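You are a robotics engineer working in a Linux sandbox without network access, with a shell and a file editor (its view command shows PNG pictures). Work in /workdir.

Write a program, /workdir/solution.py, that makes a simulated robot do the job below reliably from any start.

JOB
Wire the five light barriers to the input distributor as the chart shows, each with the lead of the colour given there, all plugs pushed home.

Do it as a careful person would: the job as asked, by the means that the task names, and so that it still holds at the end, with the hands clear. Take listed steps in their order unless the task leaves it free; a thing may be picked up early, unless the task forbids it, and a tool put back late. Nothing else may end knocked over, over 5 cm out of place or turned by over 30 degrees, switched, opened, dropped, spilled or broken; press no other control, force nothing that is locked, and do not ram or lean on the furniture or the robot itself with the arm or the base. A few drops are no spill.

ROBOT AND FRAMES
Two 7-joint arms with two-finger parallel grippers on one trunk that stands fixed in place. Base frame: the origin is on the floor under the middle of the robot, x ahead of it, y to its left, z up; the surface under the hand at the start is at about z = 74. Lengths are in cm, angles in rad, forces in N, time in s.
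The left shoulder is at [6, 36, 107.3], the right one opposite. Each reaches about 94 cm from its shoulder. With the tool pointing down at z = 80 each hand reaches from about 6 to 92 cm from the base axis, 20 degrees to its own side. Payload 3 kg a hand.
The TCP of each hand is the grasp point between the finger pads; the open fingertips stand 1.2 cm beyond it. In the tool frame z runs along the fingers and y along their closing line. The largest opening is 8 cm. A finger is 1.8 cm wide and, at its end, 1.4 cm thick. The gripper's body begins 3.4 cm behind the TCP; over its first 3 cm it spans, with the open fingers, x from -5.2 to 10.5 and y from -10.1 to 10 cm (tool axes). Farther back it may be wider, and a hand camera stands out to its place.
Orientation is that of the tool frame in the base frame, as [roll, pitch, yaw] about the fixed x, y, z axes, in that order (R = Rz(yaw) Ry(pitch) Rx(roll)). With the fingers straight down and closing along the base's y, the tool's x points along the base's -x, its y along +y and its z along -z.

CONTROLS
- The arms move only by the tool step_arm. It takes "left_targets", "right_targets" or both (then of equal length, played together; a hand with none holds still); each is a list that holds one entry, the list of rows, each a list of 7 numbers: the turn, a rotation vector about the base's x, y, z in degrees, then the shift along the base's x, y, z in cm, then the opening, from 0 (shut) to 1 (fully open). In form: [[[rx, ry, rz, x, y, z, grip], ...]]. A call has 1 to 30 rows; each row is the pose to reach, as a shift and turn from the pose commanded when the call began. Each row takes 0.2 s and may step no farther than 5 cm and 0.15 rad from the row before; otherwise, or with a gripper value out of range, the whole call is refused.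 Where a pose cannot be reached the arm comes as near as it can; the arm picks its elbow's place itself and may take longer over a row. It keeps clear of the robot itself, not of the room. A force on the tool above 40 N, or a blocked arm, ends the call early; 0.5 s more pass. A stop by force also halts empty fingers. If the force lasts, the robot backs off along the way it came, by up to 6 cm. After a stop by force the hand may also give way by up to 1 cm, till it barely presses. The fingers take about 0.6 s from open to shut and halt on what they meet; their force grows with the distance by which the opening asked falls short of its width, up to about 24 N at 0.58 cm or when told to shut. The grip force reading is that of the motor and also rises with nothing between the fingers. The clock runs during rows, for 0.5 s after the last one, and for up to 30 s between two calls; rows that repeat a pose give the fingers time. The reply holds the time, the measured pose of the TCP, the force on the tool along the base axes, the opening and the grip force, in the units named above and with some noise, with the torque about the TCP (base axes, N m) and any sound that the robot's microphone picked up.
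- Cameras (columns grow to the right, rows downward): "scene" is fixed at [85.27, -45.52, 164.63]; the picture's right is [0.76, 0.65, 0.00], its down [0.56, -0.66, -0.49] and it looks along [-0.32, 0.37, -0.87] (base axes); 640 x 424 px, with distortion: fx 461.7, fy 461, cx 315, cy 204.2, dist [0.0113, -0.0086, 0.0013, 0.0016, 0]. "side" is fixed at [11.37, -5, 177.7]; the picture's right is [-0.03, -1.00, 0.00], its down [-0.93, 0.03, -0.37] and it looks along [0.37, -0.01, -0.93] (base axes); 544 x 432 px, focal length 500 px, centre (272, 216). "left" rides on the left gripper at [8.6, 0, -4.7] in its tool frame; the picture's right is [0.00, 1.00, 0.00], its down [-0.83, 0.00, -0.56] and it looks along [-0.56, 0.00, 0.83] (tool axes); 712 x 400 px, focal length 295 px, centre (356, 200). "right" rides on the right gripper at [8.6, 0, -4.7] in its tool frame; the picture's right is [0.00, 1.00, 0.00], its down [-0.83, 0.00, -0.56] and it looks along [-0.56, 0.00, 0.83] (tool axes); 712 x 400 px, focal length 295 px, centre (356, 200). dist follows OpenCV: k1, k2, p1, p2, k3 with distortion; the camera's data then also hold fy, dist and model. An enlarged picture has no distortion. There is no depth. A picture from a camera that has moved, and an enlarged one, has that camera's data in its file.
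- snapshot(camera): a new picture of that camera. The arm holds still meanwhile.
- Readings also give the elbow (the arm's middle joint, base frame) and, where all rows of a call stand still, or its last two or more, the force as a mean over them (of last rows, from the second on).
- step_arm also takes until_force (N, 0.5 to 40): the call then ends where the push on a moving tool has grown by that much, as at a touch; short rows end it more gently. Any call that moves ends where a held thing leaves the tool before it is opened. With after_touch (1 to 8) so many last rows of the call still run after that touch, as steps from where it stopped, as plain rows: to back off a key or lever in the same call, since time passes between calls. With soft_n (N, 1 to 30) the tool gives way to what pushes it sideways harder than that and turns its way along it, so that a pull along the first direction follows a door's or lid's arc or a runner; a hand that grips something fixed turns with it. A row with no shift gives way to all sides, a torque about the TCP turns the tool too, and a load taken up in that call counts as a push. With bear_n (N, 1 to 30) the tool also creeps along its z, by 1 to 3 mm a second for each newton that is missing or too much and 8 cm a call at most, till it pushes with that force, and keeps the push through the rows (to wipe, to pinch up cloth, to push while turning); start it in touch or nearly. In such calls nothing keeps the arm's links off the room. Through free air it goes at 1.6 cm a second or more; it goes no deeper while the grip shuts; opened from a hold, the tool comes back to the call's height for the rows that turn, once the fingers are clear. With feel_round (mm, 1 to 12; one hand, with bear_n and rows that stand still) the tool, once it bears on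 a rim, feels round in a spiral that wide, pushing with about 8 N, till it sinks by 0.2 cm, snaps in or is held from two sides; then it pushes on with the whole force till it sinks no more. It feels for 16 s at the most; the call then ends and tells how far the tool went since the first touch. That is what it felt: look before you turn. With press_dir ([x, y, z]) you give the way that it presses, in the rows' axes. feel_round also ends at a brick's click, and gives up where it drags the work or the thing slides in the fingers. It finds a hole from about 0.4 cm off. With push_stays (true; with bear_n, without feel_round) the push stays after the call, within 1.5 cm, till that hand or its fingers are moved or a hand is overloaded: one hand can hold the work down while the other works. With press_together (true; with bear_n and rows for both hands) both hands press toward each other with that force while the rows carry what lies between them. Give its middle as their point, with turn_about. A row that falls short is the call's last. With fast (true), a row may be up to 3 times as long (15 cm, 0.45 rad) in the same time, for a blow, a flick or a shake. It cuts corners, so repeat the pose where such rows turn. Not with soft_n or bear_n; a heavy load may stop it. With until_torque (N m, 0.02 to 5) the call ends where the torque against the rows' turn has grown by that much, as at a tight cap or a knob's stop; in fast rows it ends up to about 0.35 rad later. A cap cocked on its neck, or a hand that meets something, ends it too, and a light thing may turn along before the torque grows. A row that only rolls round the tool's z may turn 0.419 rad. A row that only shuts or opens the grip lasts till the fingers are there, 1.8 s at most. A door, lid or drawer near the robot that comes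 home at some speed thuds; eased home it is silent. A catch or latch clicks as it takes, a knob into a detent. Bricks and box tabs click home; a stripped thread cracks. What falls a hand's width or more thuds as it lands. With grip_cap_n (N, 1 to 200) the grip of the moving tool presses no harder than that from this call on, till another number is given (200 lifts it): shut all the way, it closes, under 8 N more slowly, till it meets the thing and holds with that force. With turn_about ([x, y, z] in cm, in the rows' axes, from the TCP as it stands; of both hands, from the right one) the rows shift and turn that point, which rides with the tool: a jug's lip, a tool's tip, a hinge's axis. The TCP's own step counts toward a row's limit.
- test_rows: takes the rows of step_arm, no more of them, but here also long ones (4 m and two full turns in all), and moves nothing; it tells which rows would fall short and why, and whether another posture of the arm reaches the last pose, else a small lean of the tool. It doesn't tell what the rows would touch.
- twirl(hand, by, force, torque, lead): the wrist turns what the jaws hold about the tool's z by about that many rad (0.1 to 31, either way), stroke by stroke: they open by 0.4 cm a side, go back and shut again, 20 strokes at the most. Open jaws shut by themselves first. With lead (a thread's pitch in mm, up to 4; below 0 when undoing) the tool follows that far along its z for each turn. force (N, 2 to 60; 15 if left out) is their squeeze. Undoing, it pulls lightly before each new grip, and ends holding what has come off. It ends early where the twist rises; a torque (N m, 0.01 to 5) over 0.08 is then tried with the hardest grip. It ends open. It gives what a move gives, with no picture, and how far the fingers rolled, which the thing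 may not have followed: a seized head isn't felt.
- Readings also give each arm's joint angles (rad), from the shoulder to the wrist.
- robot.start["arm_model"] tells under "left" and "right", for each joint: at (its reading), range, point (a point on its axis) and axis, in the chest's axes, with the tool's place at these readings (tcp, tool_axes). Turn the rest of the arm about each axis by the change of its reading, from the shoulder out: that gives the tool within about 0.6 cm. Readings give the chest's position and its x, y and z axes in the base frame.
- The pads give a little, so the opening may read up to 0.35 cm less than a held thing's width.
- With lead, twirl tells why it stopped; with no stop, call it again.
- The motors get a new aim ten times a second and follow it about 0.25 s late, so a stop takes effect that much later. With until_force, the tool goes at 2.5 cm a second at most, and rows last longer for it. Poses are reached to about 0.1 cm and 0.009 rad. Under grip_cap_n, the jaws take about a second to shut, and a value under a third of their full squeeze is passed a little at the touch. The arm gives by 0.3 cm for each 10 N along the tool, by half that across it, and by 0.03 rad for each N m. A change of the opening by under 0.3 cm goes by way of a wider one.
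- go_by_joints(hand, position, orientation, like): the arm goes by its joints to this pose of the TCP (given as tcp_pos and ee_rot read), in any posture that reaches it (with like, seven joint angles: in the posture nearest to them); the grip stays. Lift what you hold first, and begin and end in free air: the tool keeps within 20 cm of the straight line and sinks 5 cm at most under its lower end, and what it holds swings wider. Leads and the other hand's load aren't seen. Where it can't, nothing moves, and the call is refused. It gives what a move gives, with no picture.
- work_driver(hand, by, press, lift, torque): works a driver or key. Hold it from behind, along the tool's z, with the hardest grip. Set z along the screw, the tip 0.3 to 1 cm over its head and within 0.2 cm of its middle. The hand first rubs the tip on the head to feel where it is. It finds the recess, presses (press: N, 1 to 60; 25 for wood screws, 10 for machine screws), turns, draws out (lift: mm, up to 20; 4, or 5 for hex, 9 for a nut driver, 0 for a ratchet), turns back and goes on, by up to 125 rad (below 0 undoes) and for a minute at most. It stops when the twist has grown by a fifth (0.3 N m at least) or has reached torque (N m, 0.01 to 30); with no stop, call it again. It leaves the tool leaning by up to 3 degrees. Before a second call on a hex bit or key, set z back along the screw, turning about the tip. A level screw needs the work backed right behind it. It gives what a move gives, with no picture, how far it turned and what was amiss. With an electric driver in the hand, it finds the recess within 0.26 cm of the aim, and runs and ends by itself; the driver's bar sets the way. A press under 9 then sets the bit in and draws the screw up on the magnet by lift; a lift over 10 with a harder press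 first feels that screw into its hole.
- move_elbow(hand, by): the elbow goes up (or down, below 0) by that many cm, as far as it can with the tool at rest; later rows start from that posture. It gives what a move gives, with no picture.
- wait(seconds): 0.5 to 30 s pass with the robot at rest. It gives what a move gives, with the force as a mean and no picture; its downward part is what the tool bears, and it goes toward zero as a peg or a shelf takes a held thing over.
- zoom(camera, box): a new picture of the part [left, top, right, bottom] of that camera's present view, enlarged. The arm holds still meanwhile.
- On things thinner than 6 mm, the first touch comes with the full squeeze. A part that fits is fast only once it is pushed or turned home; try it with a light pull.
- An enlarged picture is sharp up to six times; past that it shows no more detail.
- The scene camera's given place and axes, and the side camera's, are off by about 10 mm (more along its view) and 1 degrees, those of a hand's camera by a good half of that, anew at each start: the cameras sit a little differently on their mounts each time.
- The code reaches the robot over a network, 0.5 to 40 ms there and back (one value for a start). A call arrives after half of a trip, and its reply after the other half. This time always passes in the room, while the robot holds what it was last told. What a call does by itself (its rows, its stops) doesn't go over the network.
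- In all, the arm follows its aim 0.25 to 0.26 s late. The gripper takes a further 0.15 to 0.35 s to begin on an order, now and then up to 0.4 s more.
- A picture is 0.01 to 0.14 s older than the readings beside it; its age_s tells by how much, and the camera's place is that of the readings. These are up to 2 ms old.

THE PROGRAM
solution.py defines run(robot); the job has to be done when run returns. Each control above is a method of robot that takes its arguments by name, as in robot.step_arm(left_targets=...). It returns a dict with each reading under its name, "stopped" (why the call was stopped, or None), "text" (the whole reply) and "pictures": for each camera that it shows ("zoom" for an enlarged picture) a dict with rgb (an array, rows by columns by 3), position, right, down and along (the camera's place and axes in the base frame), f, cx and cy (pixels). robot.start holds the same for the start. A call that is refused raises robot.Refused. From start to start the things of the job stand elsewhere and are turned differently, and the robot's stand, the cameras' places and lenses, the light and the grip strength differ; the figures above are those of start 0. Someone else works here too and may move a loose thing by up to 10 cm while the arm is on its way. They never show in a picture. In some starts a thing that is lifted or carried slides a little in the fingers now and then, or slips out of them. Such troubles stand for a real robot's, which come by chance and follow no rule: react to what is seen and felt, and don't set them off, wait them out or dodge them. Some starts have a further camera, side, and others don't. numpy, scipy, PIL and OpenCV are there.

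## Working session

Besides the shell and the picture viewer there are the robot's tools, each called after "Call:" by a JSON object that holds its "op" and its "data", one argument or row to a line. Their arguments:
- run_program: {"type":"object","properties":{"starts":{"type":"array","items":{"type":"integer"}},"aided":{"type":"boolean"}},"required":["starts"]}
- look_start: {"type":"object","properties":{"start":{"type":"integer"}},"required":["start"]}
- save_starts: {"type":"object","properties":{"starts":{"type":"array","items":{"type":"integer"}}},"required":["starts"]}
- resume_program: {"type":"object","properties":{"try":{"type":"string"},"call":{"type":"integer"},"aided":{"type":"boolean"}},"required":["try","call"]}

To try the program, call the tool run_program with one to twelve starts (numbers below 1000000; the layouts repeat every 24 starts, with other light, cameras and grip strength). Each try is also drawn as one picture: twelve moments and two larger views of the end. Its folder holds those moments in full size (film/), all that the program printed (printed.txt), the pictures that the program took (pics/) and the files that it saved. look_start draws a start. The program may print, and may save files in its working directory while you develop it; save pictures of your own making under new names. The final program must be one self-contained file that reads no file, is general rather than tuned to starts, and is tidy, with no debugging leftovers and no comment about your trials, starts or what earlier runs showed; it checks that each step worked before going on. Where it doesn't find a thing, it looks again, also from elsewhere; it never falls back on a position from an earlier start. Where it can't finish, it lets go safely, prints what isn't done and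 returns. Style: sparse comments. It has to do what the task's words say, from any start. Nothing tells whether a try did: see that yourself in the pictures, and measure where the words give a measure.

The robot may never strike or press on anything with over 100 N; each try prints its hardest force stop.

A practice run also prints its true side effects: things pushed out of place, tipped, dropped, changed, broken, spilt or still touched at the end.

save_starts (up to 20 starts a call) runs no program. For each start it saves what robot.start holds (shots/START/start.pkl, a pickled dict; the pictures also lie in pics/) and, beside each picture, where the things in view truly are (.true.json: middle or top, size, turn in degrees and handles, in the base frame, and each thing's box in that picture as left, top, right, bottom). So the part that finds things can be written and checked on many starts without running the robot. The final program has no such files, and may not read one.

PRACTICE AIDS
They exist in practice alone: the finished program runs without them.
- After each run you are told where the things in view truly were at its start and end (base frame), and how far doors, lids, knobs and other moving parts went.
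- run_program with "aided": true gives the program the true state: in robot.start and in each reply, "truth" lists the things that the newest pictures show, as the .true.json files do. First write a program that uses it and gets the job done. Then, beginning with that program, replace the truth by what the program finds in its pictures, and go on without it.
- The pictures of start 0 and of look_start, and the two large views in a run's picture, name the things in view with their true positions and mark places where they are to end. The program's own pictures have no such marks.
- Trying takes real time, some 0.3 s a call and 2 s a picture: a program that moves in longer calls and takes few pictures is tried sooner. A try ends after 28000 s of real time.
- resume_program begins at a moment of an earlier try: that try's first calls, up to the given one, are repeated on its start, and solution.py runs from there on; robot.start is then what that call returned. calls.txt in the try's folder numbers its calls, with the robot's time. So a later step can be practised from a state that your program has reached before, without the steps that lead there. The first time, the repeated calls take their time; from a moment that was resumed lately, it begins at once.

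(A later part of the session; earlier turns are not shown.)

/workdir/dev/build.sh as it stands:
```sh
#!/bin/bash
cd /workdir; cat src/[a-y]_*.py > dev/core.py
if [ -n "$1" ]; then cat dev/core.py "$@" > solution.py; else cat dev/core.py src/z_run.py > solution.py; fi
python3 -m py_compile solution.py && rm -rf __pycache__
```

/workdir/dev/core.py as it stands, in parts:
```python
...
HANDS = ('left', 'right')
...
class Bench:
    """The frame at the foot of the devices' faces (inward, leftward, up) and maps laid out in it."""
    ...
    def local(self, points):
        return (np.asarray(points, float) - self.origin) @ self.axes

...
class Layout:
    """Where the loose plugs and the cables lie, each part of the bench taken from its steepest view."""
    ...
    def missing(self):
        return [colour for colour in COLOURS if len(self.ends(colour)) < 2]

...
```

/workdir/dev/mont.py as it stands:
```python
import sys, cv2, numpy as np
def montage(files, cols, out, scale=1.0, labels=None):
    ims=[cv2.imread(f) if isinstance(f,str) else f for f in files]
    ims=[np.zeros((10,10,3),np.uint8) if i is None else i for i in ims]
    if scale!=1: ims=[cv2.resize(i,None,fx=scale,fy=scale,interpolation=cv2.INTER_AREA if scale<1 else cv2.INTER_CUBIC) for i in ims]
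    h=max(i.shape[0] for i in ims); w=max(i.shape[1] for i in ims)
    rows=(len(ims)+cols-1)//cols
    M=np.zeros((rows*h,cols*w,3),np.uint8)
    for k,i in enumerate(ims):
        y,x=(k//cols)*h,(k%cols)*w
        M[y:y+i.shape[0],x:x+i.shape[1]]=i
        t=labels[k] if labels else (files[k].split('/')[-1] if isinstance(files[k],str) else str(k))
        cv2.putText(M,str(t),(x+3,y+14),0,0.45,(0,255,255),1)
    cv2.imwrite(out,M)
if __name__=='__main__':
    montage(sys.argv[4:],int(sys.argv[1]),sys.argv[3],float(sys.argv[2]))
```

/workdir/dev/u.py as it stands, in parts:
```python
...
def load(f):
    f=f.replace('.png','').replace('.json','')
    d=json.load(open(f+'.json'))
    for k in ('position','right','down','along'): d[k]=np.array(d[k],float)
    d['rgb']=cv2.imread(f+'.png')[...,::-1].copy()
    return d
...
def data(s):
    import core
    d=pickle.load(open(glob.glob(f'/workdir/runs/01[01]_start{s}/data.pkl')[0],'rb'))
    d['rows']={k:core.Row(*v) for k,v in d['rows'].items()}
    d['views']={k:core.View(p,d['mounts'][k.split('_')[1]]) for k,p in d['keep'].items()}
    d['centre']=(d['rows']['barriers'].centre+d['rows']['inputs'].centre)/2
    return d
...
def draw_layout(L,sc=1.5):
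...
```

```bash
cd /workdir; cat src/m_robot.py src/p_job.py src/z_run.py
```

```text
# ---------------------------------------------------------------- arms

class Mishap(Exception):
    """A step didn't work."""


class Arms:
    """Moves the hands to poses in the base frame and takes calibrated pictures."""

    def __init__(self, robot):
        self.robot = robot
        self.reply = robot.start
        self.grip = {hand: min(1.0, robot.start[hand + '_grip_width'] / MAX_OPENING) for hand in HANDS}
        self.yaws = dict.fromkeys(HANDS, 0.0)
        self.mounts = {hand: np.zeros(6) for hand in HANDS}
        self.sounds = set()

    def pose(self, hand):
        axes = Rotation.from_euler('xyz', self.reply[hand + '_ee_rot']).as_matrix()
        yaw, pitch, roll = Rotation.from_matrix(axes @ FINGERS_DOWN).as_euler('ZYX', degrees=True)
        return Pose(self.reply[hand + '_tcp_pos'], self.yaws[hand] + wrap(yaw - self.yaws[hand]), pitch, roll)

    def force(self, hand):
        return np.array(self.reply[hand + '_ft_force'], float)

    def opening(self, hand):
        return self.reply[hand + '_grip_width']

    def listen(self, reply):
        for line in reply['text'].splitlines():
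            if line.startswith('heard'):
                self.sounds.update(re.findall('[a-z]+', line))
        return reply

    def send(self, rows, **options):
        self.reply = self.listen(self.robot.step_arm(**{hand + '_targets': [rows[hand]] for hand in rows}, **options))
        self.yaws = {hand: self.pose(hand).angles[0] for hand in HANDS}
        return self.reply['stopped']

    def straighten(self, hand):
        """Brings an elbow that has wandered to the side, where the walls are, back over its arm."""
        joints = self.reply[hand + '_joint angles']
        if abs(joints[2]) > 0.2 and self.pose(hand).place[2] > TABLE + 9:
            upright = [joints[0] + joints[2], joints[1], 0, joints[3], 0, joints[5],
                       joints[6] + joints[4] * math.cos(joints[5])]
            with contextlib.suppress(self.robot.Refused):
                self.reply = self.listen(self.robot.go_by_joints(hand=hand, position=self.reply[hand + '_tcp_pos'],
                                                                 orientation=self.reply[hand + '_ee_rot'], like=upright))

    def waypoints(self, hand, goals, step):
        poses = [self.pose(hand)]
        for goal in goals:
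            last = poses[-1]
            count = math.ceil(max(1, math.dist(goal.place, last.place) / step,
                                  np.linalg.norm(goal.angles - last.angles) / 7.2))
            poses += [last.toward(goal, part) for part in np.arange(1, count + 1) / count]
        return poses

    def move_both(self, paths, step=4.0, rest=0, **options):
        """Takes each hand through its list of poses, both in the same time; returns why they stopped, if they did."""
        for hand, goals in paths.items():
            if flat_distance(goals[-1].place, self.pose(hand).place) > 7:
                self.straighten(hand)
        plans = {hand: self.waypoints(hand, goals, step) for hand, goals in paths.items()}
        count = max(map(len, plans.values()))
        plans = {hand: [poses[int(at)].toward(poses[math.ceil(at)], at % 1) for at in np.linspace(0, len(poses) - 1, count)]
                 + poses[-1:] * rest for hand, poses in plans.items()}
        for first in range(0, count + rest - 1, 22):
            rows = {hand: [[*Rotation.from_matrix(pose.axes @ poses[first].axes.T).as_rotvec(degrees=True).tolist(),
                            *(pose.place - poses[first].place).tolist(), self.grip[hand]]
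                           for pose in poses[first + 1:first + 23]] for hand, poses in plans.items()}
            if self.send(rows, **options):
                break
        return self.reply['stopped']

    def move(self, hand, *goals, **options):
        return self.move_both({hand: goals}, **options)

    def miss(self, hand, goal):
        """How far the hand is from a pose, a degree counting as 0.1 cm."""
        pose = self.pose(hand)
        return max(math.dist(pose.place, goal.place), 0.1 * np.abs(pose.angles - goal.angles).max())

    def reach(self, hand, *goals, within=1.0, **options):
        """Moves, and corrects what is left of the way; raises Mishap if the hand doesn't get there."""
        stopped = self.move(hand, *goals, **options)
        for _ in range(3):
            if stopped or self.miss(hand, goals[-1]) < within:
                break
            stopped = self.move(hand, goals[-1])
        if stopped or self.miss(hand, goals[-1]) > within + 0.3:
            raise Mishap(stopped or f'the {hand} hand fell short')

    def set_opening(self, hand, opening):
        self.grip[hand] = opening / MAX_OPENING
        self.stay(hand, 1)

    def stay(self, hand, rows, **options):
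        return self.send({hand: [[0, 0, 0, 0, 0, 0, self.grip[hand]]] * rows}, **options)

    def look(self, hand):
        pose, inner = self.pose(hand), self.opening(hand) / 2 - 0.15
        pads = [box_corners(pose.place, pose.axes, (-1.2, 1.2), (side * inner, side * (inner + 2)), (-2, 1.45))
                for side in (-1, 1)]
        return View(self.listen(self.robot.snapshot(camera=hand))['pictures'][hand], self.mounts[hand], pads)

    def look_closely(self, hand, view, points):
        """An enlarged picture of the part of `view` that holds the points."""
        height, width = view.rgb.shape[:2]
        uv = view.project(np.reshape(points, (-1, 3)))
        size = np.array([width, height]) * np.clip((np.ptp(uv, axis=0) / [width, height]).max(), 1 / 6, 1)
        corner = np.clip((uv.min(0) + uv.max(0) - size) / 2, 0, [width, height] - size)
        box = [int(v) for v in (*corner, *(corner + size))]
        return View(self.robot.zoom(camera=hand, box=box)['pictures']['zoom'], self.mounts[hand])


def viewing_pose(point, distance, *angles):
    """The hand's pose, at these angles, from which its camera sees the point at that distance."""
    gaze = np.array([-math.sin(math.radians(CAMERA_TILT + 4)), 0, math.cos(math.radians(CAMERA_TILT + 4))])
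    return Pose(point - tool_axes(angles) @ (CAMERA_PLACE + distance * gaze), *angles)


# ---------------------------------------------------------------- the job

TRAVEL_HEIGHT = 10.0
HOME_GAP = 0.22
MOST_STEPS = 45
# Yaw, pitch, roll and distance of the views from which the sockets and the cameras' mounts are measured.
MEASURING_VIEWS = ((0, -15, 0, 30), (28, -8, 0, 23), (0, 0, 16, 22), (-28, -8, 0, 23), (0, 4, -16, 22), (0, -15, 0, 20))
# Inward, outward, height and pitch of the hands for a look at the leads; later ones are for a second look.
SURVEY_VIEWS = ((-20, 22, 34, 10), (-17, 30, 27, 18), (-22, 15, 28, 4))


class Job:
    def __init__(self, robot):
        self.arms = Arms(robot)
        self.bench = self.layout = None
        self.sockets = {}
        self.seated, self.proud, self.spoilt, self.held = [], [], [], []
        self.attempts = collections.Counter()

    def bench_pose(self, hand, inward, outward, height, pitch=0.0):
        return Pose(self.bench.world([inward, SIDE[hand] * outward, height]), self.bench.yaw, pitch)

    def look_from(self, poses):
        self.arms.move_both({hand: [pose] for hand, pose in poses.items()}, rest=2)
        return {hand: self.arms.look(hand) for hand in poses}

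    def find_devices(self):
        """Both rows of sockets, each under the name of the hand on its side, and the barriers' hand."""
        rows = {}
        for ahead, aside, height in ((50, -3, 102), (42, -3, 108), (58, -3, 104), (48, 8, 108), (48, -14, 108)):
            views = self.look_from({hand: Pose([ahead, aside + 16 * SIDE[hand], height], 0, -14) for hand in HANDS})
            for blue, hands in ((True, HANDS), (False, HANDS[::-1])):
                for hand in hands:
                    rows[blue] = rows.get(blue) or find_row(views[hand], blue)
            if all(rows.values()):
                blue_left = bool(rows[True].centre[1] > rows[False].centre[1])
                return {'left': rows[blue_left], 'right': rows[not blue_left]}, HANDS[not blue_left]
        raise Mishap('the light barriers and the distributor were not both found')

    def measure_devices(self, rows):
        """Measures the sockets and the cameras' mounts together; returns each row's sockets by number."""
        arms, sightings, numbered = self.arms, [], dict.fromkeys(HANDS)
        for count, (yaw, pitch, roll, distance) in enumerate(MEASURING_VIEWS * 2, 1):
            views = self.look_from({hand: viewing_pose(row.centre, distance, row.yaw + yaw, pitch, roll)
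                                    for hand, row in rows.items()})
            for hand, index in itertools.product(HANDS, range(5)):
                pixel = ring_pixel(views[hand], rows[hand], rows[hand].sockets[index])
                if pixel is not None:
                    sightings.append((hand, views[hand].picture, index, pixel))
            rows, arms.mounts, error = adjust(sightings, rows, arms.mounts)
            if count < len(MEASURING_VIEWS) or error > 0.4:
                continue
            for hand, row in rows.items():
                if numbered[hand] is None:
                    labels = box_corners(row.centre, turn('z', row.yaw), [0], (-3 * row.pitch, 3 * row.pitch), (-2, 4))
                    numbered[hand] = read_labels(arms.look_closely(hand, views[hand], labels), row)
            if (all(order is not None for order in numbered.values())
                    and all(sum(sighting[0] == hand for sighting in sightings) >= 22 for hand in HANDS)):
                self.bench = Bench(rows)
                return {hand: rows[hand].sockets[numbered[hand]] for hand in HANDS}
        raise Mishap('the sockets could not be measured and their labels read')

    def read_wiring(self):
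        bench = self.bench
        board = grid(bench.world([13, 0, 0]), bench.axes @ [0.47, 0, 0.88], np.arange(36, -9, -0.07),
                     bench.axes[:, 1], np.arange(30, -30, -0.07))
        for place in ((-10, 14, 42, -18), (-5, 15, 46, -8), (-16, 16, 36, -26)):
            for hand, view in self.look_from({hand: self.bench_pose(hand, *place) for hand in HANDS}).items():
                zoomed = self.arms.look_closely(hand, view, board[60:-60:20, 40:-40:20])
                wiring = read_chart(zoomed, board) or read_chart(view, board)
                if wiring:
                    return wiring
        raise Mishap('the wiring chart could not be read')

    def prepare(self):
        rows, barrier_hand = self.find_devices()
        numbered = self.measure_devices(rows)
        for colour, (barrier, port) in self.read_wiring().items():
            self.sockets[colour] = {}
            for hand, row in self.bench.rows.items():
                index, letter = (barrier, 'B') if hand == barrier_hand else (port, 'X')
                self.sockets[colour][hand] = Socket(f'{letter}{index + 1}', colour, numbered[hand][index], row.inward)

    def survey(self):
        views = []
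        self.arms.grip = dict.fromkeys(HANDS, 1.0)
        for place in SURVEY_VIEWS:
            views += self.look_from({hand: self.bench_pose(hand, *place) for hand in HANDS}).values()
            self.layout = Layout(self.bench, views, self.seated)
            if not self.layout.missing():
                break
        return views

    def look_down_on(self, hand, point):
        """A view from as straight above the point as the arm allows, which shows raised cables in their true place."""
        inward, leftward, _ = self.bench.local(point)
        for back, pitch in itertools.product((0, 3, 6, 10, 15), (18, 12)):
            camera = self.bench.world([min(inward, -4) - back, np.clip(leftward, -38, 35), 20])
            angles = np.array([self.bench.yaw, pitch - 1.5 * back, 0])
            pose = Pose(camera - tool_axes(angles) @ CAMERA_PLACE, *angles)
            if arm_strain(hand, pose.place, angles)[0] < np.inf:
                break
        self.bring(hand, pose, within=3.0)
        return self.arms.look(hand)

    def choose_step(self):
        """Plans from a survey, then again with a close look at the place that the best step would grasp."""
        views, studied = self.survey(), []
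        while True:
            self.layout.guess_missing()
            step = min(possible_steps(self.layout, self.sockets, self.spoilt), default=None,
                       key=lambda step: step.cost + 3 * self.attempts[step.key])
            place = step and step.grasp.plug.middle
            if not step or len(studied) > 3 or any(flat_distance(place, other) < 4 for other in studied):
                return step
            studied.append(place)
            views.append(self.look_down_on(step.grasp.hand, place))
            self.layout = Layout(self.bench, views, self.seated)

    def holds(self, grasp):
        least, most = (0.08, 0.75) if grasp.on_cable else (1.05, 1.75)
        return self.arms.grip[grasp.hand] == 0 and least < self.arms.opening(grasp.hand) < most

    def carry(self, grasp, *goals, step=3.0, **options):
        """Moves what the hand holds; once leads are plugged in, a snag ends the move."""
        self.arms.reach(grasp.hand, *goals, step=step, **({'until_force': 5} if self.seated else {}), **options)
        if not self.holds(grasp):
            raise Mishap('the lead slipped out of the fingers')

    def bring(self, hand, *goals, within=0.3):
        """Takes one hand to its work and the other, unless it holds something, out of the way."""
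        other = other_hand(hand)
        parking = {other: [self.bench_pose(other, -24, 33, 32)]} if self.arms.grip[other] else {}
        self.arms.move_both({hand: goals, **parking}, rest=1)
        self.arms.reach(hand, goals[-1], within=within)

    def lower(self, hand, pose):
        """Comes down gently on the pose; returns by how much something kept the hand above it."""
        arms = self.arms
        arms.reach(hand, pose.shifted(2 * UP), within=0.08)
        slowing = [pose.shifted(height * UP) for height in (0.65, 0.45, 0.3, 0.2, 0.1, 0.04, 0)]
        touched = arms.move(hand, *slowing, step=0.3, until_force=4)
        if not touched and arms.pose(hand).place[2] > pose.place[2] + 0.07:
            touched = arms.move(hand, pose, step=0.05, until_force=4)
        if touched:
            arms.move(hand, arms.pose(hand).shifted(0.06 * UP))
        return arms.pose(hand).place[2] - pose.place[2]

    def pick(self, grasp):
        arms, hand, plug = self.arms, grasp.hand, grasp.plug
        hover = grasp.taking_pose().raised_to(TRAVEL_HEIGHT)
        arms.grip[hand] = grasp.opening / MAX_OPENING
        self.bring(hand, hover.raised_to(TRAVEL_HEIGHT + 3), hover)
        if not grasp.on_cable and not grasp.tangled:
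            seen = Matcher(Evidence(arms.look(hand), self.bench), plug).fit(plug, step=0.3)
            if seen.quality < 0.45 * plug.quality or math.dist(seen.middle, plug.middle) > 1.0:
                raise Mishap(f'the {plug.colour} plug is no longer where it was')
        grasp.depth += self.lower(hand, grasp.taking_pose())
        if grasp.depth > (1.17 if grasp.on_cable else 1.12):
            raise Mishap('the fingers landed on something')
        arms.set_opening(hand, 0)
        if not self.holds(grasp):
            raise Mishap('the fingers did not close on the lead')
        self.held.append(grasp)

    def let_go(self, hand, opening=2.6):
        arms = self.arms
        if arms.grip[hand] == 0:
            arms.set_opening(hand, opening)
        pose = arms.pose(hand)
        if pose.place[2] < TABLE + TRAVEL_HEIGHT + 3:
            arms.move(hand, pose.raised_to(TRAVEL_HEIGHT + 4), step=2.5)

    def lift(self, grasp):
        here = self.arms.pose(grasp.hand)
        if here.place[2] < TABLE + TRAVEL_HEIGHT - 1:
            self.carry(grasp, here.raised_to(TRAVEL_HEIGHT), step=2.0)

    def lay_down(self, grasp, pose):
        """Comes down nose first, which draws the cable straight."""
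        self.lift(grasp)
        self.carry(grasp, grasp.short_of(pose, 4).raised_to(TRAVEL_HEIGHT))
        self.carry(grasp, pose.shifted(2 * UP), step=1.5)
        self.lower(grasp.hand, pose)

    def slide(self, grasp, pose):
        """Moves a plug out from among cables, close over the table so that none is lifted with it."""
        here = self.arms.pose(grasp.hand)
        height = here.place[2] - TABLE + 0.6
        self.carry(grasp, here.raised_to(height), pose.raised_to(height), step=1.0)
        self.arms.move(grasp.hand, pose, step=0.1, until_force=4)

    def drag(self, grasp, tow):
        yaw, pitch, roll = self.arms.pose(grasp.hand).angles
        start, end = (Pose(place, np.clip(yaw, *yaw_of(place - SHOULDERS[grasp.hand]) + np.array([-95, 95])), pitch, roll)
                      for place in (tow.start, tow.end))
        self.lift(grasp)
        self.carry(grasp, start.raised_to(max(TRAVEL_HEIGHT, start.place[2] - TABLE)), start)
        self.carry(grasp, end, step=1.5)

    def spread(self, first, tow):
        """Drags the lead's other plug into the open, takes that with the other hand and puts the lead down straight."""
        arms, hand = self.arms, other_hand(first.hand)
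        self.drag(first, tow)
        self.carry(first, arms.pose(first.hand).shifted(-4 * UP))
        seen = Layout(self.bench, [self.look_down_on(hand, tow.plug.middle)], self.seated)
        towed = min((plug for plug in seen.loose if plug.colour == first.plug.colour), default=None,
                    key=lambda plug: flat_distance(plug.middle, tow.plug.middle))
        first.refuge = plan_laying(self.layout, first, towed or tow.plug, first.hand)[0]
        second = towed and plug_grasp(seen, hand, towed)
        if not second or second.tangled:
            raise Mishap(f'the other {first.plug.colour} plug did not come free')
        self.pick(second)
        self.lift(second)
        poses = dict(zip(self.held, plan_spreading(self.layout, self.held)))
        arms.move_both({grasp.hand: [grasp.short_of(pose, 3).raised_to(14)] for grasp, pose in poses.items()}, step=2.5)
        if arms.reply['stopped'] or not all(map(self.holds, poses)):
            raise Mishap('the lead was not carried across')
        arms.move_both({grasp.hand: [pose.shifted(2 * UP)] for grasp, pose in poses.items()}, step=1.5)
        for grasp, pose in poses.items():
            self.lower(grasp.hand, pose)

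    def push_home(self, grasp, socket, force):
        """Feels the held plug into its socket from just before it; returns how far it sank after the first touch."""
        arms, hand, home = self.arms, grasp.hand, grasp.seating_pose(socket)
        arms.sounds.discard('snap')
        arms.move(hand, home.shifted(-0.3 * socket.direction), step=0.2, until_force=2)
        touch = arms.pose(hand).place
        arms.stay(hand, 4, bear_n=force, feel_round=6, press_dir=socket.direction.tolist())
        if 'snap' not in arms.sounds and (home.place - arms.pose(hand).place) @ socket.direction < 0.6:
            arms.stay(hand, 8, bear_n=19, press_dir=socket.direction.tolist())
        return (arms.pose(hand).place - touch) @ socket.direction

    def seat(self, grasp, socket):
        def before(distance):
            return grasp.short_of(grasp.seating_pose(socket), NOSE_LENGTH + distance)

        arms, hand, pitch = self.arms, grasp.hand, grasp.pitch
        self.lift(grasp)
        self.carry(grasp, before(11).raised_to(TRAVEL_HEIGHT))
        self.carry(grasp, before(2.6).raised_to(TRAVEL_HEIGHT - 2), before(2.6), step=2.0)
        for force in (15, 17, 18):
            self.carry(grasp, before(1.1), within=0.06, step=0.7)
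            sank = self.push_home(grasp, socket, force)
            if 'snap' in arms.sounds and self.holds(grasp):
                self.seated.append(socket)
                return
            here = arms.pose(hand)
            arms.move(hand, grasp.short_of(here, 2), step=0.5, until_force=14)
            if sank > 0.3:
                # A plug that has tilted in the fingers finds the hole at another height of the hand, and jams there.
                drop = grasp.seating_pose(socket).place[2] - here.place[2]
                grasp.pitch = min(grasp.pitch + math.degrees(drop / grasp.along), pitch + 12, 8)
        self.carry(grasp, before(4))
        grasp.pitch = pitch
        grasp.refuge = plan_laying(self.layout, grasp, self.layout.other_end(grasp.plug), hand)[0]
        raise Mishap(f'the {socket.colour} plug did not snap into {socket.name}')

    def press_in(self, hand, socket, gap):
        """Takes hold of a plug that stands in its socket and pushes it as far as it goes."""
        arms = self.arms
        pitch = next(iter(seating_pitches(hand, socket)), SEATING_PITCHES[-1])
        grasp = Grasp(hand, socket.moved(-gap), 3.7, 0, pitch, 0, 0.6, 2.4)
        pose = grasp.taking_pose()
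        arms.grip[hand] = grasp.opening / MAX_OPENING
        self.bring(hand, pose.shifted(-4 * socket.direction).raised_to(TRAVEL_HEIGHT + 2), pose.shifted(3 * UP))
        if self.lower(hand, pose) < 0.4:
            arms.set_opening(hand, 0)
            if self.holds(grasp):
                arms.stay(hand, 10, bear_n=15, press_dir=socket.direction.tolist())
        self.let_go(hand)

    def perform(self, step):
        """Tells whether the step went as planned."""
        grasp, self.held = step.grasp, []
        try:
            self.pick(grasp)
            if step.socket:
                self.seat(grasp, step.socket)
            elif step.pose:
                (self.slide if grasp.tangled else self.lay_down)(grasp, step.pose)
            elif grasp.on_cable:
                self.drag(grasp, step.tow)
                self.lower(grasp.hand, self.arms.pose(grasp.hand).raised_to(1.6))
            else:
                self.spread(grasp, step.tow)
            return True
        except Mishap as mishap:
            print(f'Trying again: {mishap}.')
            self.spoilt.append(grasp.plug.middle)
            for held in reversed(self.held):
                self.put_back(held)
            return False
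        finally:
            self.attempts[step.key] += 1
            for hand in HANDS:
                self.let_go(hand)

    def put_back(self, grasp):
        """Lays what the hand still holds in its refuge, or where it came from, or failing that straight down."""
        arms, hand = self.arms, grasp.hand
        if all(held.hand == hand for held in self.held):
            self.let_go(other_hand(hand))
        try:
            if self.holds(grasp) and arms.pose(hand).place[2] > TABLE + 3:
                self.bring(hand, arms.pose(hand))
                self.lay_down(grasp, grasp.refuge or grasp.taking_pose().shifted(0.1 * UP))
        except Mishap:
            if self.holds(grasp):
                arms.move(hand, arms.pose(hand).raised_to(2.0), step=0.3, until_force=4)
        self.let_go(hand)

    def gaps(self):
        """For each hand and socket that shows its plug, how far that stands out from home."""
        self.arms.grip, gaps = dict.fromkeys(HANDS, 1.0), {}
        for back, aside in ((2, 0), (4, 3), (1, -2)):
            views = self.look_from({hand: Pose(row.centre + self.bench.axes @ [-back, aside, 17], row.yaw)
                                    for hand, row in self.bench.rows.items()})
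            for hand, view in views.items():
                evidence = Evidence(view, self.bench)
                for socket in (sockets[hand] for sockets in self.sockets.values()):
                    if (gap := gap_at(evidence, socket)) is not None:
                        gaps.setdefault((hand, socket), gap)
            if {socket for _, socket in gaps} >= set(self.seated):
                break
        return gaps

    def inspect(self):
        """Finds which plugs are in their sockets, presses in those that may not be home and tells if all ten are."""
        for last in (False, False, True):
            gaps = self.gaps()
            self.proud = [(hand, socket, gap) for (hand, socket), gap in gaps.items()
                          if gap > HOME_GAP or socket not in self.seated]
            self.seated = [socket for _, socket in gaps]
            self.arms.sounds.clear()
            if last or not self.proud:
                break
            for hand, socket, gap in self.proud:
                self.press_in(hand, socket, gap)
        return len(self.seated) == 10 and not self.proud

    def wire(self):
        idle = 0
        for _ in range(MOST_STEPS):
            try:
                step = len(self.seated) < 10 and self.choose_step()
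                smooth = step and self.perform(step) and 'pop' not in self.arms.sounds
                idle = 0 if step else idle + 1
                if not smooth and self.inspect() or idle > 3:
                    return
            except Mishap as mishap:
                print(f'Trying again: {mishap}.')
                for hand in HANDS:
                    self.let_go(hand)

    def finish(self):
        for hand in HANDS:
            self.let_go(hand)
        if self.bench:
            self.arms.move_both({hand: [self.bench_pose(hand, -22, 26, 30)] for hand in HANDS})
        home = set(self.seated) - {socket for _, socket, _ in self.proud}
        undone = [f'{socket.colour} lead to {socket.name}' for sockets in self.sockets.values()
                  for socket in sockets.values() if socket not in home]
        print('All ten plugs are home.' if len(home) == 10 else f'Not done: {", ".join(undone) or "all wiring"}.')


def run(robot):
    job = Job(robot)
    try:
        job.prepare()
        job.wire()
    except (Mishap, robot.Refused) as reason:
        print(f'Stopped: {reason}.')
    job.finish()
```

```bash
cd /workdir; cat src/c_reading.py src/d_bench.py src/e_plugs.py; cat dev/dbg.py dev/t5.py
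```

```text
# ---------------------------------------------------------------- colours and print

# The leads' colours as multiples of a neutral background.
TINTS = {'red': (1.24, 0.45, 0.43), 'yellow': (1.47, 1.23, 0.39), 'green': (0.49, 0.97, 0.56),
         'blue': (0.48, 0.69, 1.2)}
COLOURS = (*TINTS, 'black')
DIGIT_STROKES = (
    ((1, 4), (10, 1), (10, 19), (1, 19), (19, 19)),
    ((2, 5), (5, 1), (14, 1), (18, 5), (15, 10), (1, 19), (19, 19)),
    ((2, 4), (6, 1), (14, 1), (18, 5), (14, 9), (8, 10), (15, 10), (19, 15), (14, 19), (6, 19), (1, 15)),
    ((14, 20), (14, 0), (0, 14), (20, 14)),
    ((18, 1), (4, 1), (3, 10), (10, 7), (16, 9), (19, 14), (16, 18), (7, 19), (1, 16)))


def hue_and_saturation(ratio):
    red, green, blue = np.moveaxis(np.asarray(ratio, np.float32), -1, 0)
    a, b = red - 0.5 * (green + blue), 0.866 * (green - blue)
    return np.degrees(np.arctan2(b, a)), np.hypot(a, b) / ((red + green + blue) / 3 + 0.15)


def colour_shares(ratio):
    """How much of each pixel has each lead's colour (0 to 1), from its ratio to the background."""
    hue, saturation = hue_and_saturation(ratio)
    shares = {}
    for colour, tint in TINTS.items():
        own_hue, own_saturation = hue_and_saturation(tint)
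        shares[colour] = (np.clip(1.6 * saturation / own_saturation - 0.3, 0, 1)
                          * np.clip((32 - np.abs(wrap(hue - own_hue))) / 14, 0, 1))
    shares['black'] = np.clip((0.86 - ratio.max(axis=-1)) / 0.32, 0, 1) * (1 - np.max(list(shares.values()), axis=0))
    return shares


def trimmed(ink):
    rows, columns = np.nonzero(ink)
    return ink[rows.min():rows.max() + 1, columns.min():columns.max() + 1]


def digit_scores(text):
    """How well the digit of a two-character mask, such as B3, matches each of 1 to 5."""
    def standard(ink):
        shape = cv2.GaussianBlur(cv2.resize(trimmed(ink).astype(np.float32), (20, 28)), (0, 0), 1.2)
        return unit((shape - shape.mean()).ravel() + 1e-6)

    if text.sum() < 50:
        return np.zeros(5)
    text = trimmed(text)
    digit = standard(text[:, int(0.57 * text.shape[1]):])
    drawn = [cv2.polylines(np.zeros((110, 80), np.uint8), [np.array(strokes) * (3, 4) + 10], False, 1, 13)
             for strokes in DIGIT_STROKES]
    return np.array([digit @ standard(shape) for shape in drawn])


def best_order(scores, margin):
    """The one-to-one choice of a column for each row, or None if the runner-up comes close."""
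    orders = np.array(list(itertools.permutations(range(5))))
    totals = np.asarray(scores)[np.arange(5), orders].sum(axis=1)
    second, first = np.argsort(totals)[-2:]
    return orders[first] if totals[first] - totals[second] > margin else None


def largest_patch(mask):
    labels, count = ndimage.label(mask)
    return labels == 1 + np.argmax(np.bincount(labels.ravel(), minlength=2)[1:]) if count else mask


def bright_part(image):
    return cv2.threshold(image.astype(np.uint8), 0, 1, cv2.THRESH_OTSU)[1] > 0


def read_labels(view, row):
    """The indices of the row's sockets in the order of the numbers printed over them, or None."""
    scores = []
    for socket in row.sockets:
        points = grid(socket, UP, np.arange(3.4, 1.0, -0.025), row.leftward, np.arange(1.8, -1.8, -0.025))
        label = largest_patch(bright_part(view.sample(points)[..., 0]))
        scores.append(digit_scores(ndimage.binary_fill_holes(label) & ~label))
    numbers = best_order(scores, 0.2)
    return None if numbers is None else np.argsort(numbers)


def read_chart(view, points):
    """{colour: (barrier index, input index)} from the chart seen about the grid of points, or None."""
    image = view.sample(points) * view.shows(points, 0)[..., None]
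    paper = cv2.dilate(cv2.blur(image, (3, 3)), np.ones((61, 61), np.uint8)) + 1
    ratio = image / paper
    labels, _ = ndimage.label(ratio.min(axis=2) < 0.58)
    barriers, inputs, colours = [], [], []
    for index, box in enumerate(ndimage.find_objects(labels), 1):
        line = labels[box] == index
        height, width = line.shape
        if width < 0.3 * image.shape[1] or height > 0.35 * width:
            continue
        text = ndimage.binary_fill_holes(line) & ~line
        ends = digit_scores(text[:, :width // 5]), digit_scores(text[:, -width // 5:])
        if min(ends[0].max(), ends[1].max()) > 0.5:
            middle = np.s_[:, width // 4:-width // 4]
            shares = colour_shares(1.3 * ratio[box][middle][line[middle]])
            barriers.append(ends[0])
            inputs.append(ends[1])
            colours.append([shares[colour].mean() for colour in COLOURS])
    if len(colours) != 5:
        return None
    orders = [best_order(colours, 0.4), best_order(barriers, 0.2), best_order(inputs, 0.2)]
    if any(order is None for order in orders):
        return None
    return {COLOURS[colour]: (int(barrier), int(port)) for colour, barrier, port in zip(*orders)}


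# ---------------------------------------------------------------- bench

CELL = 0.2
BENCH_DEPTH, BENCH_LEFT, BENCH_RIGHT = 29.6, 49.0, -53.0
HOUSING_HEIGHT = 8.0


class Bench:
    """The frame at the foot of the devices' faces (inward, leftward, up) and maps laid out in it."""

    corner = np.array([-42.0, -60.0])
    shape = (300, 600)

    def __init__(self, rows):
        self.rows = rows
        self.yaw = float(np.mean([row.yaw for row in rows.values()]))
        self.axes = turn('z', self.yaw)
        self.origin = np.array([*np.mean([row.centre[:2] for row in rows.values()], axis=0), TABLE])
        self.solids = []
        for row in rows.values():
            foot, axes, half = np.array([*row.centre[:2], TABLE]), turn('z', row.yaw), 2 * row.pitch
            self.solids.append(box_corners(foot, axes, (0, 7), (-half - 2.4, half + 2.4), (0, HOUSING_HEIGHT)))
            self.solids.append(box_corners(foot, axes, (-0.6, 7), (-half - 4.5, half + 4.5), (0, 1.2)))
        self.cells = self.world(np.dstack([*self.corner[:, None, None] + CELL * np.indices(self.shape),
                                           np.zeros(self.shape)]))
        inward, leftward, _ = np.moveaxis(self.local(self.cells), -1, 0)
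        self.heights = np.where((leftward > BENCH_LEFT) | (leftward < BENCH_RIGHT), 60.0,
                                np.clip(10 * (inward - 11.5), 0, 30)).astype(np.float32)
        for solid in self.solids[::-1]:
            self.draw(self.heights, solid, float(solid[:, 2].max() - TABLE))

    def world(self, places):
        return self.origin + np.asarray(places, float) @ self.axes.T

    def local(self, points):
        return (np.asarray(points, float) - self.origin) @ self.axes

    def index(self, points):
        cells = np.rint((self.local(points)[..., :2] - self.corner) / CELL).astype(int)
        return np.clip(cells[..., 0], 0, self.shape[0] - 1), np.clip(cells[..., 1], 0, self.shape[1] - 1)

    def draw(self, image, points, value):
        fill_hull(image, ((self.local(points)[:, :2] - self.corner) / CELL)[:, ::-1], value)

    def carries(self, points):
        inward, leftward, _ = np.moveaxis(self.local(points), -1, 0)
        return (inward > -BENCH_DEPTH) & (inward < 7) & (leftward < BENCH_LEFT) & (leftward > BENCH_RIGHT)


# ---------------------------------------------------------------- plugs

PLUG_RADIUS, PLUG_LENGTH, NOSE_LENGTH, COLLAR_END = 0.75, 6.1, 1.25, 2.45
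CABLE_RADIUS, CABLE_LENGTH = 0.22, 49.0
NOSE, COLLAR, BODY, HALO = 1, 2, 3, 4
# Convex parts of a plug, each with (distance from the tip, radius) of its rings.
PLUG_PARTS = ((NOSE, ((0, 0.38), (0.15, 0.5), (1.25, 0.5))), (COLLAR, ((1.25, 0.75), (2.45, 0.75))),
              (BODY, ((2.45, 0.75), (4.9, 0.75), (5.3, 0.45))), (BODY, ((5.3, 0.45), (6.1, 0.32))))
CIRCLE = np.array([[math.cos(a), math.sin(a)] for a in np.linspace(0, 2 * math.pi, 20, endpoint=False)])


class Plug:
    def __init__(self, colour, tip, direction):
        self.colour, self.tip, self.direction = colour, np.asarray(tip, float), direction
        self.yaw = math.degrees(math.atan2(direction[1], direction[0]))
        self.side = np.array([-direction[1], direction[0], 0]) / math.hypot(direction[0], direction[1])
        self.middle = self.at(3.5)
        self.quality = 0.0

    def at(self, distance):
        return self.tip - distance * self.direction

    def moved(self, along=0.0, aside=0.0, swing=0.0):
        """Shifted, with the tip then swung by so many cm about the middle."""
        direction = unit(3.5 * self.direction + swing * self.side)
        middle = self.middle + along * self.direction + aside * self.side
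        return Plug(self.colour, middle + 3.5 * direction, direction)

    def parts(self, margin=0.0):
        (a, b, c), (x, y, _) = self.direction, self.side
        circle = CIRCLE @ np.array([self.side, [-c * y, c * x, a * y - b * x]])
        return [(kind, np.concatenate([self.at(s) + (radius + margin) * circle for s, radius in rings]))
                for kind, rings in PLUG_PARTS]


class Socket(Plug):
    """A socket, as the plug that belongs in it lies when it is home."""

    def __init__(self, name, colour, mouth, inward):
        super().__init__(colour, mouth + NOSE_LENGTH * inward, inward)
        self.name = name


class Evidence:
    """What a view shows of the leads: the colour shares of those pixels that have the table behind them."""

    def __init__(self, view, bench, hidden=()):
        self.view = view
        height, width = view.rgb.shape[:2]
        pixels = np.dstack(np.meshgrid(np.arange(width), np.arange(height)))
        self.valid = (~view.covered_by([*hidden, *view.pads, *bench.solids])
                      & bench.carries(view.on_plane(pixels, bench.origin + 0.5 * UP, UP)))
        rgb = cv2.GaussianBlur(view.rgb.astype(np.float32), (0, 0), 0.6)
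        ratio = rgb / (np.median(rgb[self.valid | (self.valid.sum() < 5000)][::7], axis=0) + 1)
        grey = cv2.resize(np.where(self.valid, ratio.mean(axis=2), 1), None, fx=0.25, fy=0.25,
                          interpolation=cv2.INTER_AREA)
        size = 1 + 2 * int(0.45 * view.f / max(view.place[2] - TABLE, 8))
        level = cv2.blur(cv2.morphologyEx(grey, cv2.MORPH_CLOSE, np.ones((size, size))), (size, size))
        self.shares = colour_shares(ratio / np.clip(cv2.resize(level, (width, height)), 0.6, 1.5)[..., None])
        for share in self.shares.values():
            share *= self.valid


class Matcher:
    """Compares poses near that of a plug with the evidence."""

    def __init__(self, evidence, plug, reach=5.0):
        self.view = view = evidence.view
        pixels = view.project(box_corners(plug.middle, np.eye(3), (-reach, reach), (-reach, reach), (-1, 1)))
        low = np.maximum(pixels.min(axis=0), -30)
        high = np.maximum(np.minimum(pixels.max(axis=0), np.add(view.rgb.shape[1::-1], 30)), low + 10)
        self.scale = max(1.0, 16 * ((plug.middle - view.place) @ view.axes[:, 2]) / view.f)
        self.low, size = low, tuple(np.minimum((high - low) * self.scale, 700).astype(int))
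        warp = np.column_stack([self.scale * np.eye(2), -self.scale * low])
        self.own, self.dark, self.valid = (
            cv2.warpAffine(image.astype(np.float32), warp, size)
            for image in (evidence.shares[plug.colour], evidence.shares['black'], evidence.valid))
        self.gains = {NOSE: self.dark - 0.5 * self.valid, BODY: self.own - 0.5 * self.valid,
                      COLLAR: -np.maximum(self.own, 0.4 * self.dark)}
        self.area = np.count_nonzero(self.draw(plug)) + 1

    def draw(self, plug, halo=False):
        labels = np.zeros(self.own.shape, np.uint8)
        parts = sorted(plug.parts(), key=lambda part: -np.linalg.norm(part[1][0] + part[1][-10] - 2 * self.view.place))
        if halo:
            parts = [(HALO, points) for _, points in plug.parts(0.7)] + parts
        for kind, points in parts:
            fill_hull(labels, (self.view.project(points) - self.low) * self.scale, kind)
        return labels

    def score(self, plug):
        labels = self.draw(plug)
        return sum(float(gain[labels == kind].sum()) for kind, gain in self.gains.items()) / self.area

    def fit(self, plug, step=0.4):
        values = np.zeros(3)
        for size in (step, -step / 2):
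            simplex = values + size * np.vstack([np.zeros(3), np.eye(3)])
            values = minimize(lambda v: -self.score(plug.moved(*v)), values, method='Nelder-Mead',
                              options=dict(initial_simplex=simplex, xatol=0.02, fatol=0.002, maxfev=120)).x
        return self.judge(plug.moved(*values))

    def judge(self, plug):
        """Gives the plug its quality, which is near 1 where the picture shows all its parts."""
        labels = self.draw(plug, halo=True)

        def mean(image, kind, unseen):
            part = labels == kind
            return float((image[part].sum() + 3 * unseen) / (self.valid[part].sum() + 3))

        seen = self.valid[labels == BODY].sum() / (np.count_nonzero(labels == BODY) + 1)
        plug.quality = min(1.0, 2 * seen) * (
            mean(self.own, BODY, 0) - 0.6 * mean(self.own, HALO, 0) - 0.5 * mean(self.own, COLLAR, 0)
            - 0.4 * (1 - mean(self.dark, NOSE, 0.5)))
        return plug


def gap_at(evidence, socket):
    """How far the plug in the socket stands out from home, by its collar's rear edge; None if it isn't seen there."""
    toward = unit((evidence.view.place - socket.middle) * np.abs(socket.side + UP))
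    distances = np.arange(1.6, 4.9, 0.02)
    ridge = grid(socket.tip + 0.68 * toward, -socket.direction, distances, socket.side, np.linspace(-0.35, 0.35, 9))
    profile = evidence.view.sample(ridge).mean(axis=1)
    unlike_body = np.linalg.norm(profile - np.median(profile[distances > 4.1], axis=0), axis=1)
    edge = ndimage.gaussian_filter1d(unlike_body, 4, order=1)[distances < 4.0].argmin()
    gap = distances[edge] - COLLAR_END
    plug = socket.moved(-gap)
    return gap if Matcher(evidence, plug).judge(plug).quality > 0.25 else None


def find_plugs(evidence, bench, colour, region):
    """Plugs of that colour that lie on the bench, in the region of its map."""
    level = bench.cells + PLUG_RADIUS * UP
    share = evidence.view.sample(level, evidence.shares[colour]) * evidence.view.shows(level)
    disc = cv2.getStructuringElement(cv2.MORPH_ELLIPSE, (5, 5))
    thick = cv2.GaussianBlur(cv2.morphologyEx(share, cv2.MORPH_OPEN, disc), (0, 0), 0.8 / CELL)
    peaks = np.argwhere((thick > 0.2) & (thick == ndimage.maximum_filter(thick, 9)) & region)
    found = []
    for peak in sorted(map(tuple, peaks), key=lambda cell: -thick[cell])[:8]:
        guesses = [Plug(colour, level[peak] + 3.8 * heading(yaw), heading(yaw)) for yaw in range(0, 360, 15)]
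        matcher = Matcher(evidence, guesses[0])
        guess = max(guesses, key=matcher.score)
        if matcher.judge(guess).quality > 0.1:
            found.append(matcher.fit(guess))
    return found


import pickle, time, traceback, os
LIMIT = 24
RESUME = None
AIDED = False
TRACK = []
def _f(job, p): return '(%.1f %.1f %.1f)' % tuple(job.bench.local(p))
class Stop(Exception): pass
class Dbg(Job):
    n = 0
    def __init__(self, robot):
        super().__init__(robot)
        self.calls = 0
        job = self
        class R:
            start = robot.start; Refused = robot.Refused
            def __getattr__(s, name):
                def call(**kw):
                    r = getattr(robot, name)(**kw); job.calls += 1
                    extra = [l for l in r['text'].split('\n') if l.startswith(('heard', 'the left', 'the right')) or 'short' in l]
                    if name == 'step_arm' and (r['stopped'] or extra) and 'heard: snap' not in extra and not (kw.get('until_force') == 2 and 'as much' in (r['stopped'] or '') and len(extra) == 0):
                        h = 'left' if 'left_targets' in kw else 'right'
                        print('   #%d' % job.calls, h[0], [k for k in kw if 'targets' not in k], r[h + '_tcp_pos'], r[h + '_ft_force'], r[h + '_grip_width'], (r['stopped'] or '')[8:75], [e.replace('tool went since the first touch','')[:110] for e in extra if not e.startswith('stopped')])
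                    job.last = r
                    if 'left_elbow' in r: TRACK.append((job.calls, name, r['clock'], {h: (r[h + '_joint angles'], r[h + '_elbow'], r[h + '_tcp_pos'], r[h + '_ee_rot']) for h in HANDS}))
                    return r
                return call
        self.arms.robot = R()
    def state(self):
        pickle.dump(dict(rows={h: (r.centre, r.yaw, r.pitch) for h, r in self.bench.rows.items()}, mounts=self.arms.mounts,
                         seated=[s.name for s in self.seated], calls=self.calls), open('state%03d.pkl' % self.calls, 'wb'))
    def show(self, tag):
        L = self.layout
        print(tag, '#%d t=%.0f' % (self.calls, self.arms.reply['clock']), ' '.join('%s(%.0f,%.0f,%.0f|%.2f)' % (p.colour[:3], *self.bench.local(p.middle)[:2], p.yaw, p.quality) for p in sorted(L.loose, key=lambda p: p.colour)), 'MISSING %s' % L.missing() if L.missing() else '')
    def survey(self):
        self.state()
        v = super().survey(); self.show('SURVEY')
        return v
    def look_down_on(self, hand, point):
        v = super().look_down_on(hand, point); print('   close #%d' % self.calls, _f(self, point), 'from', _f(self, v.place))
        return v
    def choose_step(self):
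        st = super().choose_step()
        if not st: self.show('NO STEP')
        self.n += 1
        if LIMIT and self.n > LIMIT: raise Stop()
        return st
    def perform(self, st):
        g = st.grasp
        print('STEP %.1f %s %s %s s%.1f k%.0f p%.0f r%.0f d%.2f c%.1f' % (st.cost, '/'.join(st.key), st.socket.name if st.socket else '', _f(self, g.plug.middle), g.along, g.skew, g.pitch, g.roll, g.depth, g.cost)
              + (' tow %s>%s rest %s' % (_f(self, st.tow[0]), _f(self, st.tow[1]), _f(self, st.tow[2].middle)) if st.tow else '') + (' to %s %.0f' % (_f(self, st.pose.place), st.pose.angles[0]) if st.pose else ''))
        return super().perform(st)
    def lower(self, hand, pose):
        r = super().lower(hand, pose)
        if abs(r) > 0.12: print('   lower #%d left %.2f' % (self.calls, r))
        return r
    def truth_held(self, grasp, tag):
        if not AIDED or grasp.on_cable: return
        r = self.arms.robot.snapshot(camera=grasp.hand); pose = self.arms.pose(grasp.hand)
        ts = [t for t in (r.get('truth') or []) if t['name'] == grasp.plug.colour + ' plug']
        if not ts: print('   truth', tag, 'none'); return
        t = min(ts, key=lambda t: math.dist(t['centre'], pose.place))
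        sign = 1 if abs(grasp.skew) < 90 else -1
        want = pose.place + grasp.depth * pose.axes[:, 2] + sign * (grasp.along - 2.65) * heading(pose.angles[0])
        e = (np.array(t['centre']) - want) @ turn('z', pose.angles[0])
        print('   truth %s err %.2f %.2f %.2f tilt %s span %s w %.2f' % (tag, *e, t['tilt'], t['foot_top_z'], self.arms.opening(grasp.hand)))
    def pick(self, g):
        if self.held: print('   second', _f(self, g.plug.middle), 'yaw %.0f s%.1f k%.0f p%.0f r%.0f d%.2f c%.1f' % (g.plug.yaw, g.along, g.skew, g.pitch, g.roll, g.depth, g.cost))
        super().pick(g)
    def push_home(self, grasp, socket, force):
        self.truth_held(grasp, 'before')
        t = self.arms.reply['clock']
        r = super().push_home(grasp, socket, force)
        print('   push #%d' % self.calls, 'snap' in self.arms.sounds, 'sank %.2f' % r, 'off', np.round(self.arms.pose(grasp.hand).place - grasp.seating_pose(socket).place, 2), 'w', self.arms.opening(grasp.hand), 'pitch %.1f' % grasp.pitch)
        return r
    def gaps(self):
        self.state()
        judge = Matcher.judge; out = []
        def spy(m, plug):
            s = judge(m, plug); out.append('%.2f' % s.quality); return s
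        Matcher.judge = spy
        g = super().gaps(); Matcher.judge = judge
        print('GAPS #%d' % self.calls, ' '.join('%s %.2f' % (s.name, v) for (h, s), v in g.items()), '| least q', min([o for o in out if float(o) > 0.1] or ['-']))
        return g
    def press_in(self, hand, socket, gap):
        print('PRESS_IN', socket.name, gap); super().press_in(hand, socket, gap)
def run(robot):
    global AIDED; AIDED = 'truth' in robot.start
    np.set_printoptions(precision=2, suppress=True, linewidth=200)
    job = Dbg(robot)
    try:
        if RESUME:
            job.calls = RESUME['calls']; job.arms.mounts = {h: np.array(m) for h, m in RESUME['mounts'].items()}
            job.bench = Bench({h: Row(*v) for h, v in RESUME['rows'].items()})
            for colour, ks in {'yellow': (0, 1), 'green': (1, 3), 'blue': (2, 0), 'red': (3, 4), 'black': (4, 2)}.items():
                job.sockets[colour] = {}
                for h, k, l in zip(HANDS, ks, 'BX'):
                    row = job.bench.rows[h]; s = Socket(l + str(k + 1), colour, row.sockets[k], row.inward)
                    job.sockets[colour][h] = s
                    if s.name in RESUME['seated']: job.seated.append(s)
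        else:
            job.prepare()
        job.wire()
    except (Mishap, Stop, robot.Refused) as reason:
        print(f'Stopped: {reason}.')
    except Exception:
        traceback.print_exc(); print(traceback.format_exc())
    job.finish()
    pickle.dump(TRACK, open('track.pkl', 'wb'))
import sys,time; sys.path.insert(0,'dev')
from u import *
from core import *
ims=[];LS={}
for s in range(24):
    d=data(s); b=Bench(d['rows']); t=time.time()
    L=Layout(b,[d['views']['survey_'+h] for h in HANDS],[])

    if s in (1,3,7,9,10,14,19,20,21,22,23,4): ims.append(draw_layout(L))
    LS[s]=L
pickle.dump(LS,open('/tmp/layouts.pkl','wb'))
montage(ims,3,'view/m.png')
```

```bash
cd /workdir; cat dev/u.py; dev/build.sh dev/dbg.py; python3 - <<'E'
import sys; sys.path.insert(0,'dev')
from u import *
from core import *
LS=pickle.load(open('/tmp/layouts.pkl','rb'))
for s,L in LS.items():
    if L.missing(): print(s,L.missing(),[(p.colour,L.bench.local(p.middle).round(1)[:2]) for p in L.loose if p.colour in L.missing()])
E
```

```text
import json, cv2, numpy as np, sys, glob, os
sys.path.insert(0,'/workdir/dev'); sys.path.insert(0,'/workdir')
from mont import montage
np.set_printoptions(precision=2,suppress=True,linewidth=170)
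def load(f):
    f=f.replace('.png','').replace('.json','')
    d=json.load(open(f+'.json'))
    for k in ('position','right','down','along'): d[k]=np.array(d[k],float)
    d['rgb']=cv2.imread(f+'.png')[...,::-1].copy()
    return d
def ray(p,u,v):
    d=p['along']+p['right']*(u-p['cx'])/p['f']+p['down']*(v-p['cy'])/p['f']
    return d/np.linalg.norm(d)
def tri(obs):
    A=np.zeros((3,3));b=np.zeros(3)
    for p,u,v in obs:
        d=ray(p,u,v);M=np.eye(3)-np.outer(d,d);A+=M;b+=M@p['position']
    return np.linalg.solve(A,b)
def onz(p,u,v,z):
    d=ray(p,u,v);return p['position']+d*(z-p['position'][2])/d[2]
def onx(p,u,v,x):
    d=ray(p,u,v);return p['position']+d*(x-p['position'][0])/d[0]
def lastrun(): return sorted(glob.glob('/workdir/runs/*'),key=lambda s:int(os.path.basename(s).split('_')[0]))[-1]
def tool_from_pic(p):
    A=np.column_stack([p['right'],p['down'],p['along']])
    a=np.radians(34.25)
    T=np.column_stack([[0,1,0],[-np.cos(a),0,-np.sin(a)],[-np.sin(a),0,np.cos(a)]])
    R=A@T.T
    return p['position']-R@np.array([8.6,0,-4.7]),R
PROFILE=[(0,0.35),(0.15,0.45),(1.2,0.45),(1.2,0.75),(2.4,0.75),(4.9,0.75),(5.3,0.45),(6.1,0.32)]
def draw_plug(v,im,tip,d,col=(0,0,255),sc=1):
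    e1=np.cross(d,[0,0,1.]);e1/=np.linalg.norm(e1);e2=np.cross(d,e1)
    a=np.linspace(0,2*np.pi,60)
    for s,r in PROFILE:
        P=tip-s*d+r*(np.outer(np.cos(a),e1)+np.outer(np.sin(a),e2))
        cv2.polylines(im,[(((v.project(P)+0.5)*sc-0.5)*16).astype(np.int32)],True,col,1,cv2.LINE_AA,4)
import pickle
def data(s):
    import core
    d=pickle.load(open(glob.glob(f'/workdir/runs/01[01]_start{s}/data.pkl')[0],'rb'))
    d['rows']={k:core.Row(*v) for k,v in d['rows'].items()}
    d['views']={k:core.View(p,d['mounts'][k.split('_')[1]]) for k,p in d['keep'].items()}
    d['centre']=(d['rows']['barriers'].centre+d['rows']['inputs'].centre)/2
    return d
BGR={'red':(0,0,220),'green':(0,160,0),'blue':(230,80,0),'yellow':(0,200,220),'black':(0,0,0)}
def draw_layout(L,sc=1.5):
    import core
    b=L.bench; im=np.full((*b.shape,3),230.)
    im[b.heights>0]=190
    for c,m in L.cables.items(): im=im*(1-m[...,None])+m[...,None]*np.array(BGR[c])
    im=im.astype(np.uint8)
    for p in L.loose+L.seated:
        for k,pts in p.parts(): b.draw(im,pts,BGR[p.colour] if k==3 else (255,255,255) if k==2 else (0,0,0))
    for c,t in L.traces.items(): im[b.index(t[::4])]=(255,0,255)
    return im[::-1,::-1][60:250,50:560].copy()
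CHART={'yellow': (0, 1), 'green': (1, 3), 'blue': (2, 0), 'red': (3, 4), 'black': (4, 2)}
def sockets_of(b):
    import core
    rows=sorted(b.rows.values(),key=lambda r:-r.centre[1])
    return {c:{h:core.Plug(c,r.sockets[k]+1.25*r.inward,r.inward) for h,r,k in zip(core.HANDS,rows,ks)} for c,ks in CHART.items()}
def describe(L,st):
    g=st.grasp; b=L.bench; f=lambda p:'(%.0f %.0f %.0f)'%tuple(b.local(p))
    return '%.1f %s %s s%.1f k%.0f p%.0f r%.0f d%.2f c%.1f'%(st.cost,'/'.join(st.key),f(g.plug.middle),g.along,g.skew,g.pitch,g.roll,g.depth,g.cost)+(' tow %s>%s rest %s'%(f(st.tow[0]),f(st.tow[1]),f(st.tow[2].middle)) if st.tow else '')+(' to %s %.0f'%(f(st.pose.place),st.pose.angles[0]) if st.pose else '')
4 ['green'] [('green', array([ -6.4, -25.3]))]
8 ['green'] [('green', array([ -3.8, -31.1]))]
```

```bash
cd /workdir; python3 - <<'E'
import sys; sys.path.insert(0,'dev')
from u import *
from core import *
ims=[]
for s in (4,8):
    d=data(s); b=Bench(d['rows'])
    L=Layout(b,[d['views']['survey_'+h] for h in HANDS],[])
    print(s,L.missing())
    ims+= [cv2.resize(draw_layout(L),(712,400))]+[d['views']['survey_'+h].rgb[::-1,::-1,::-1].copy() for h in ('left',)]
montage(ims,2,'view/m.png')
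E
```

```text
4 ['green']
8 ['green']
```

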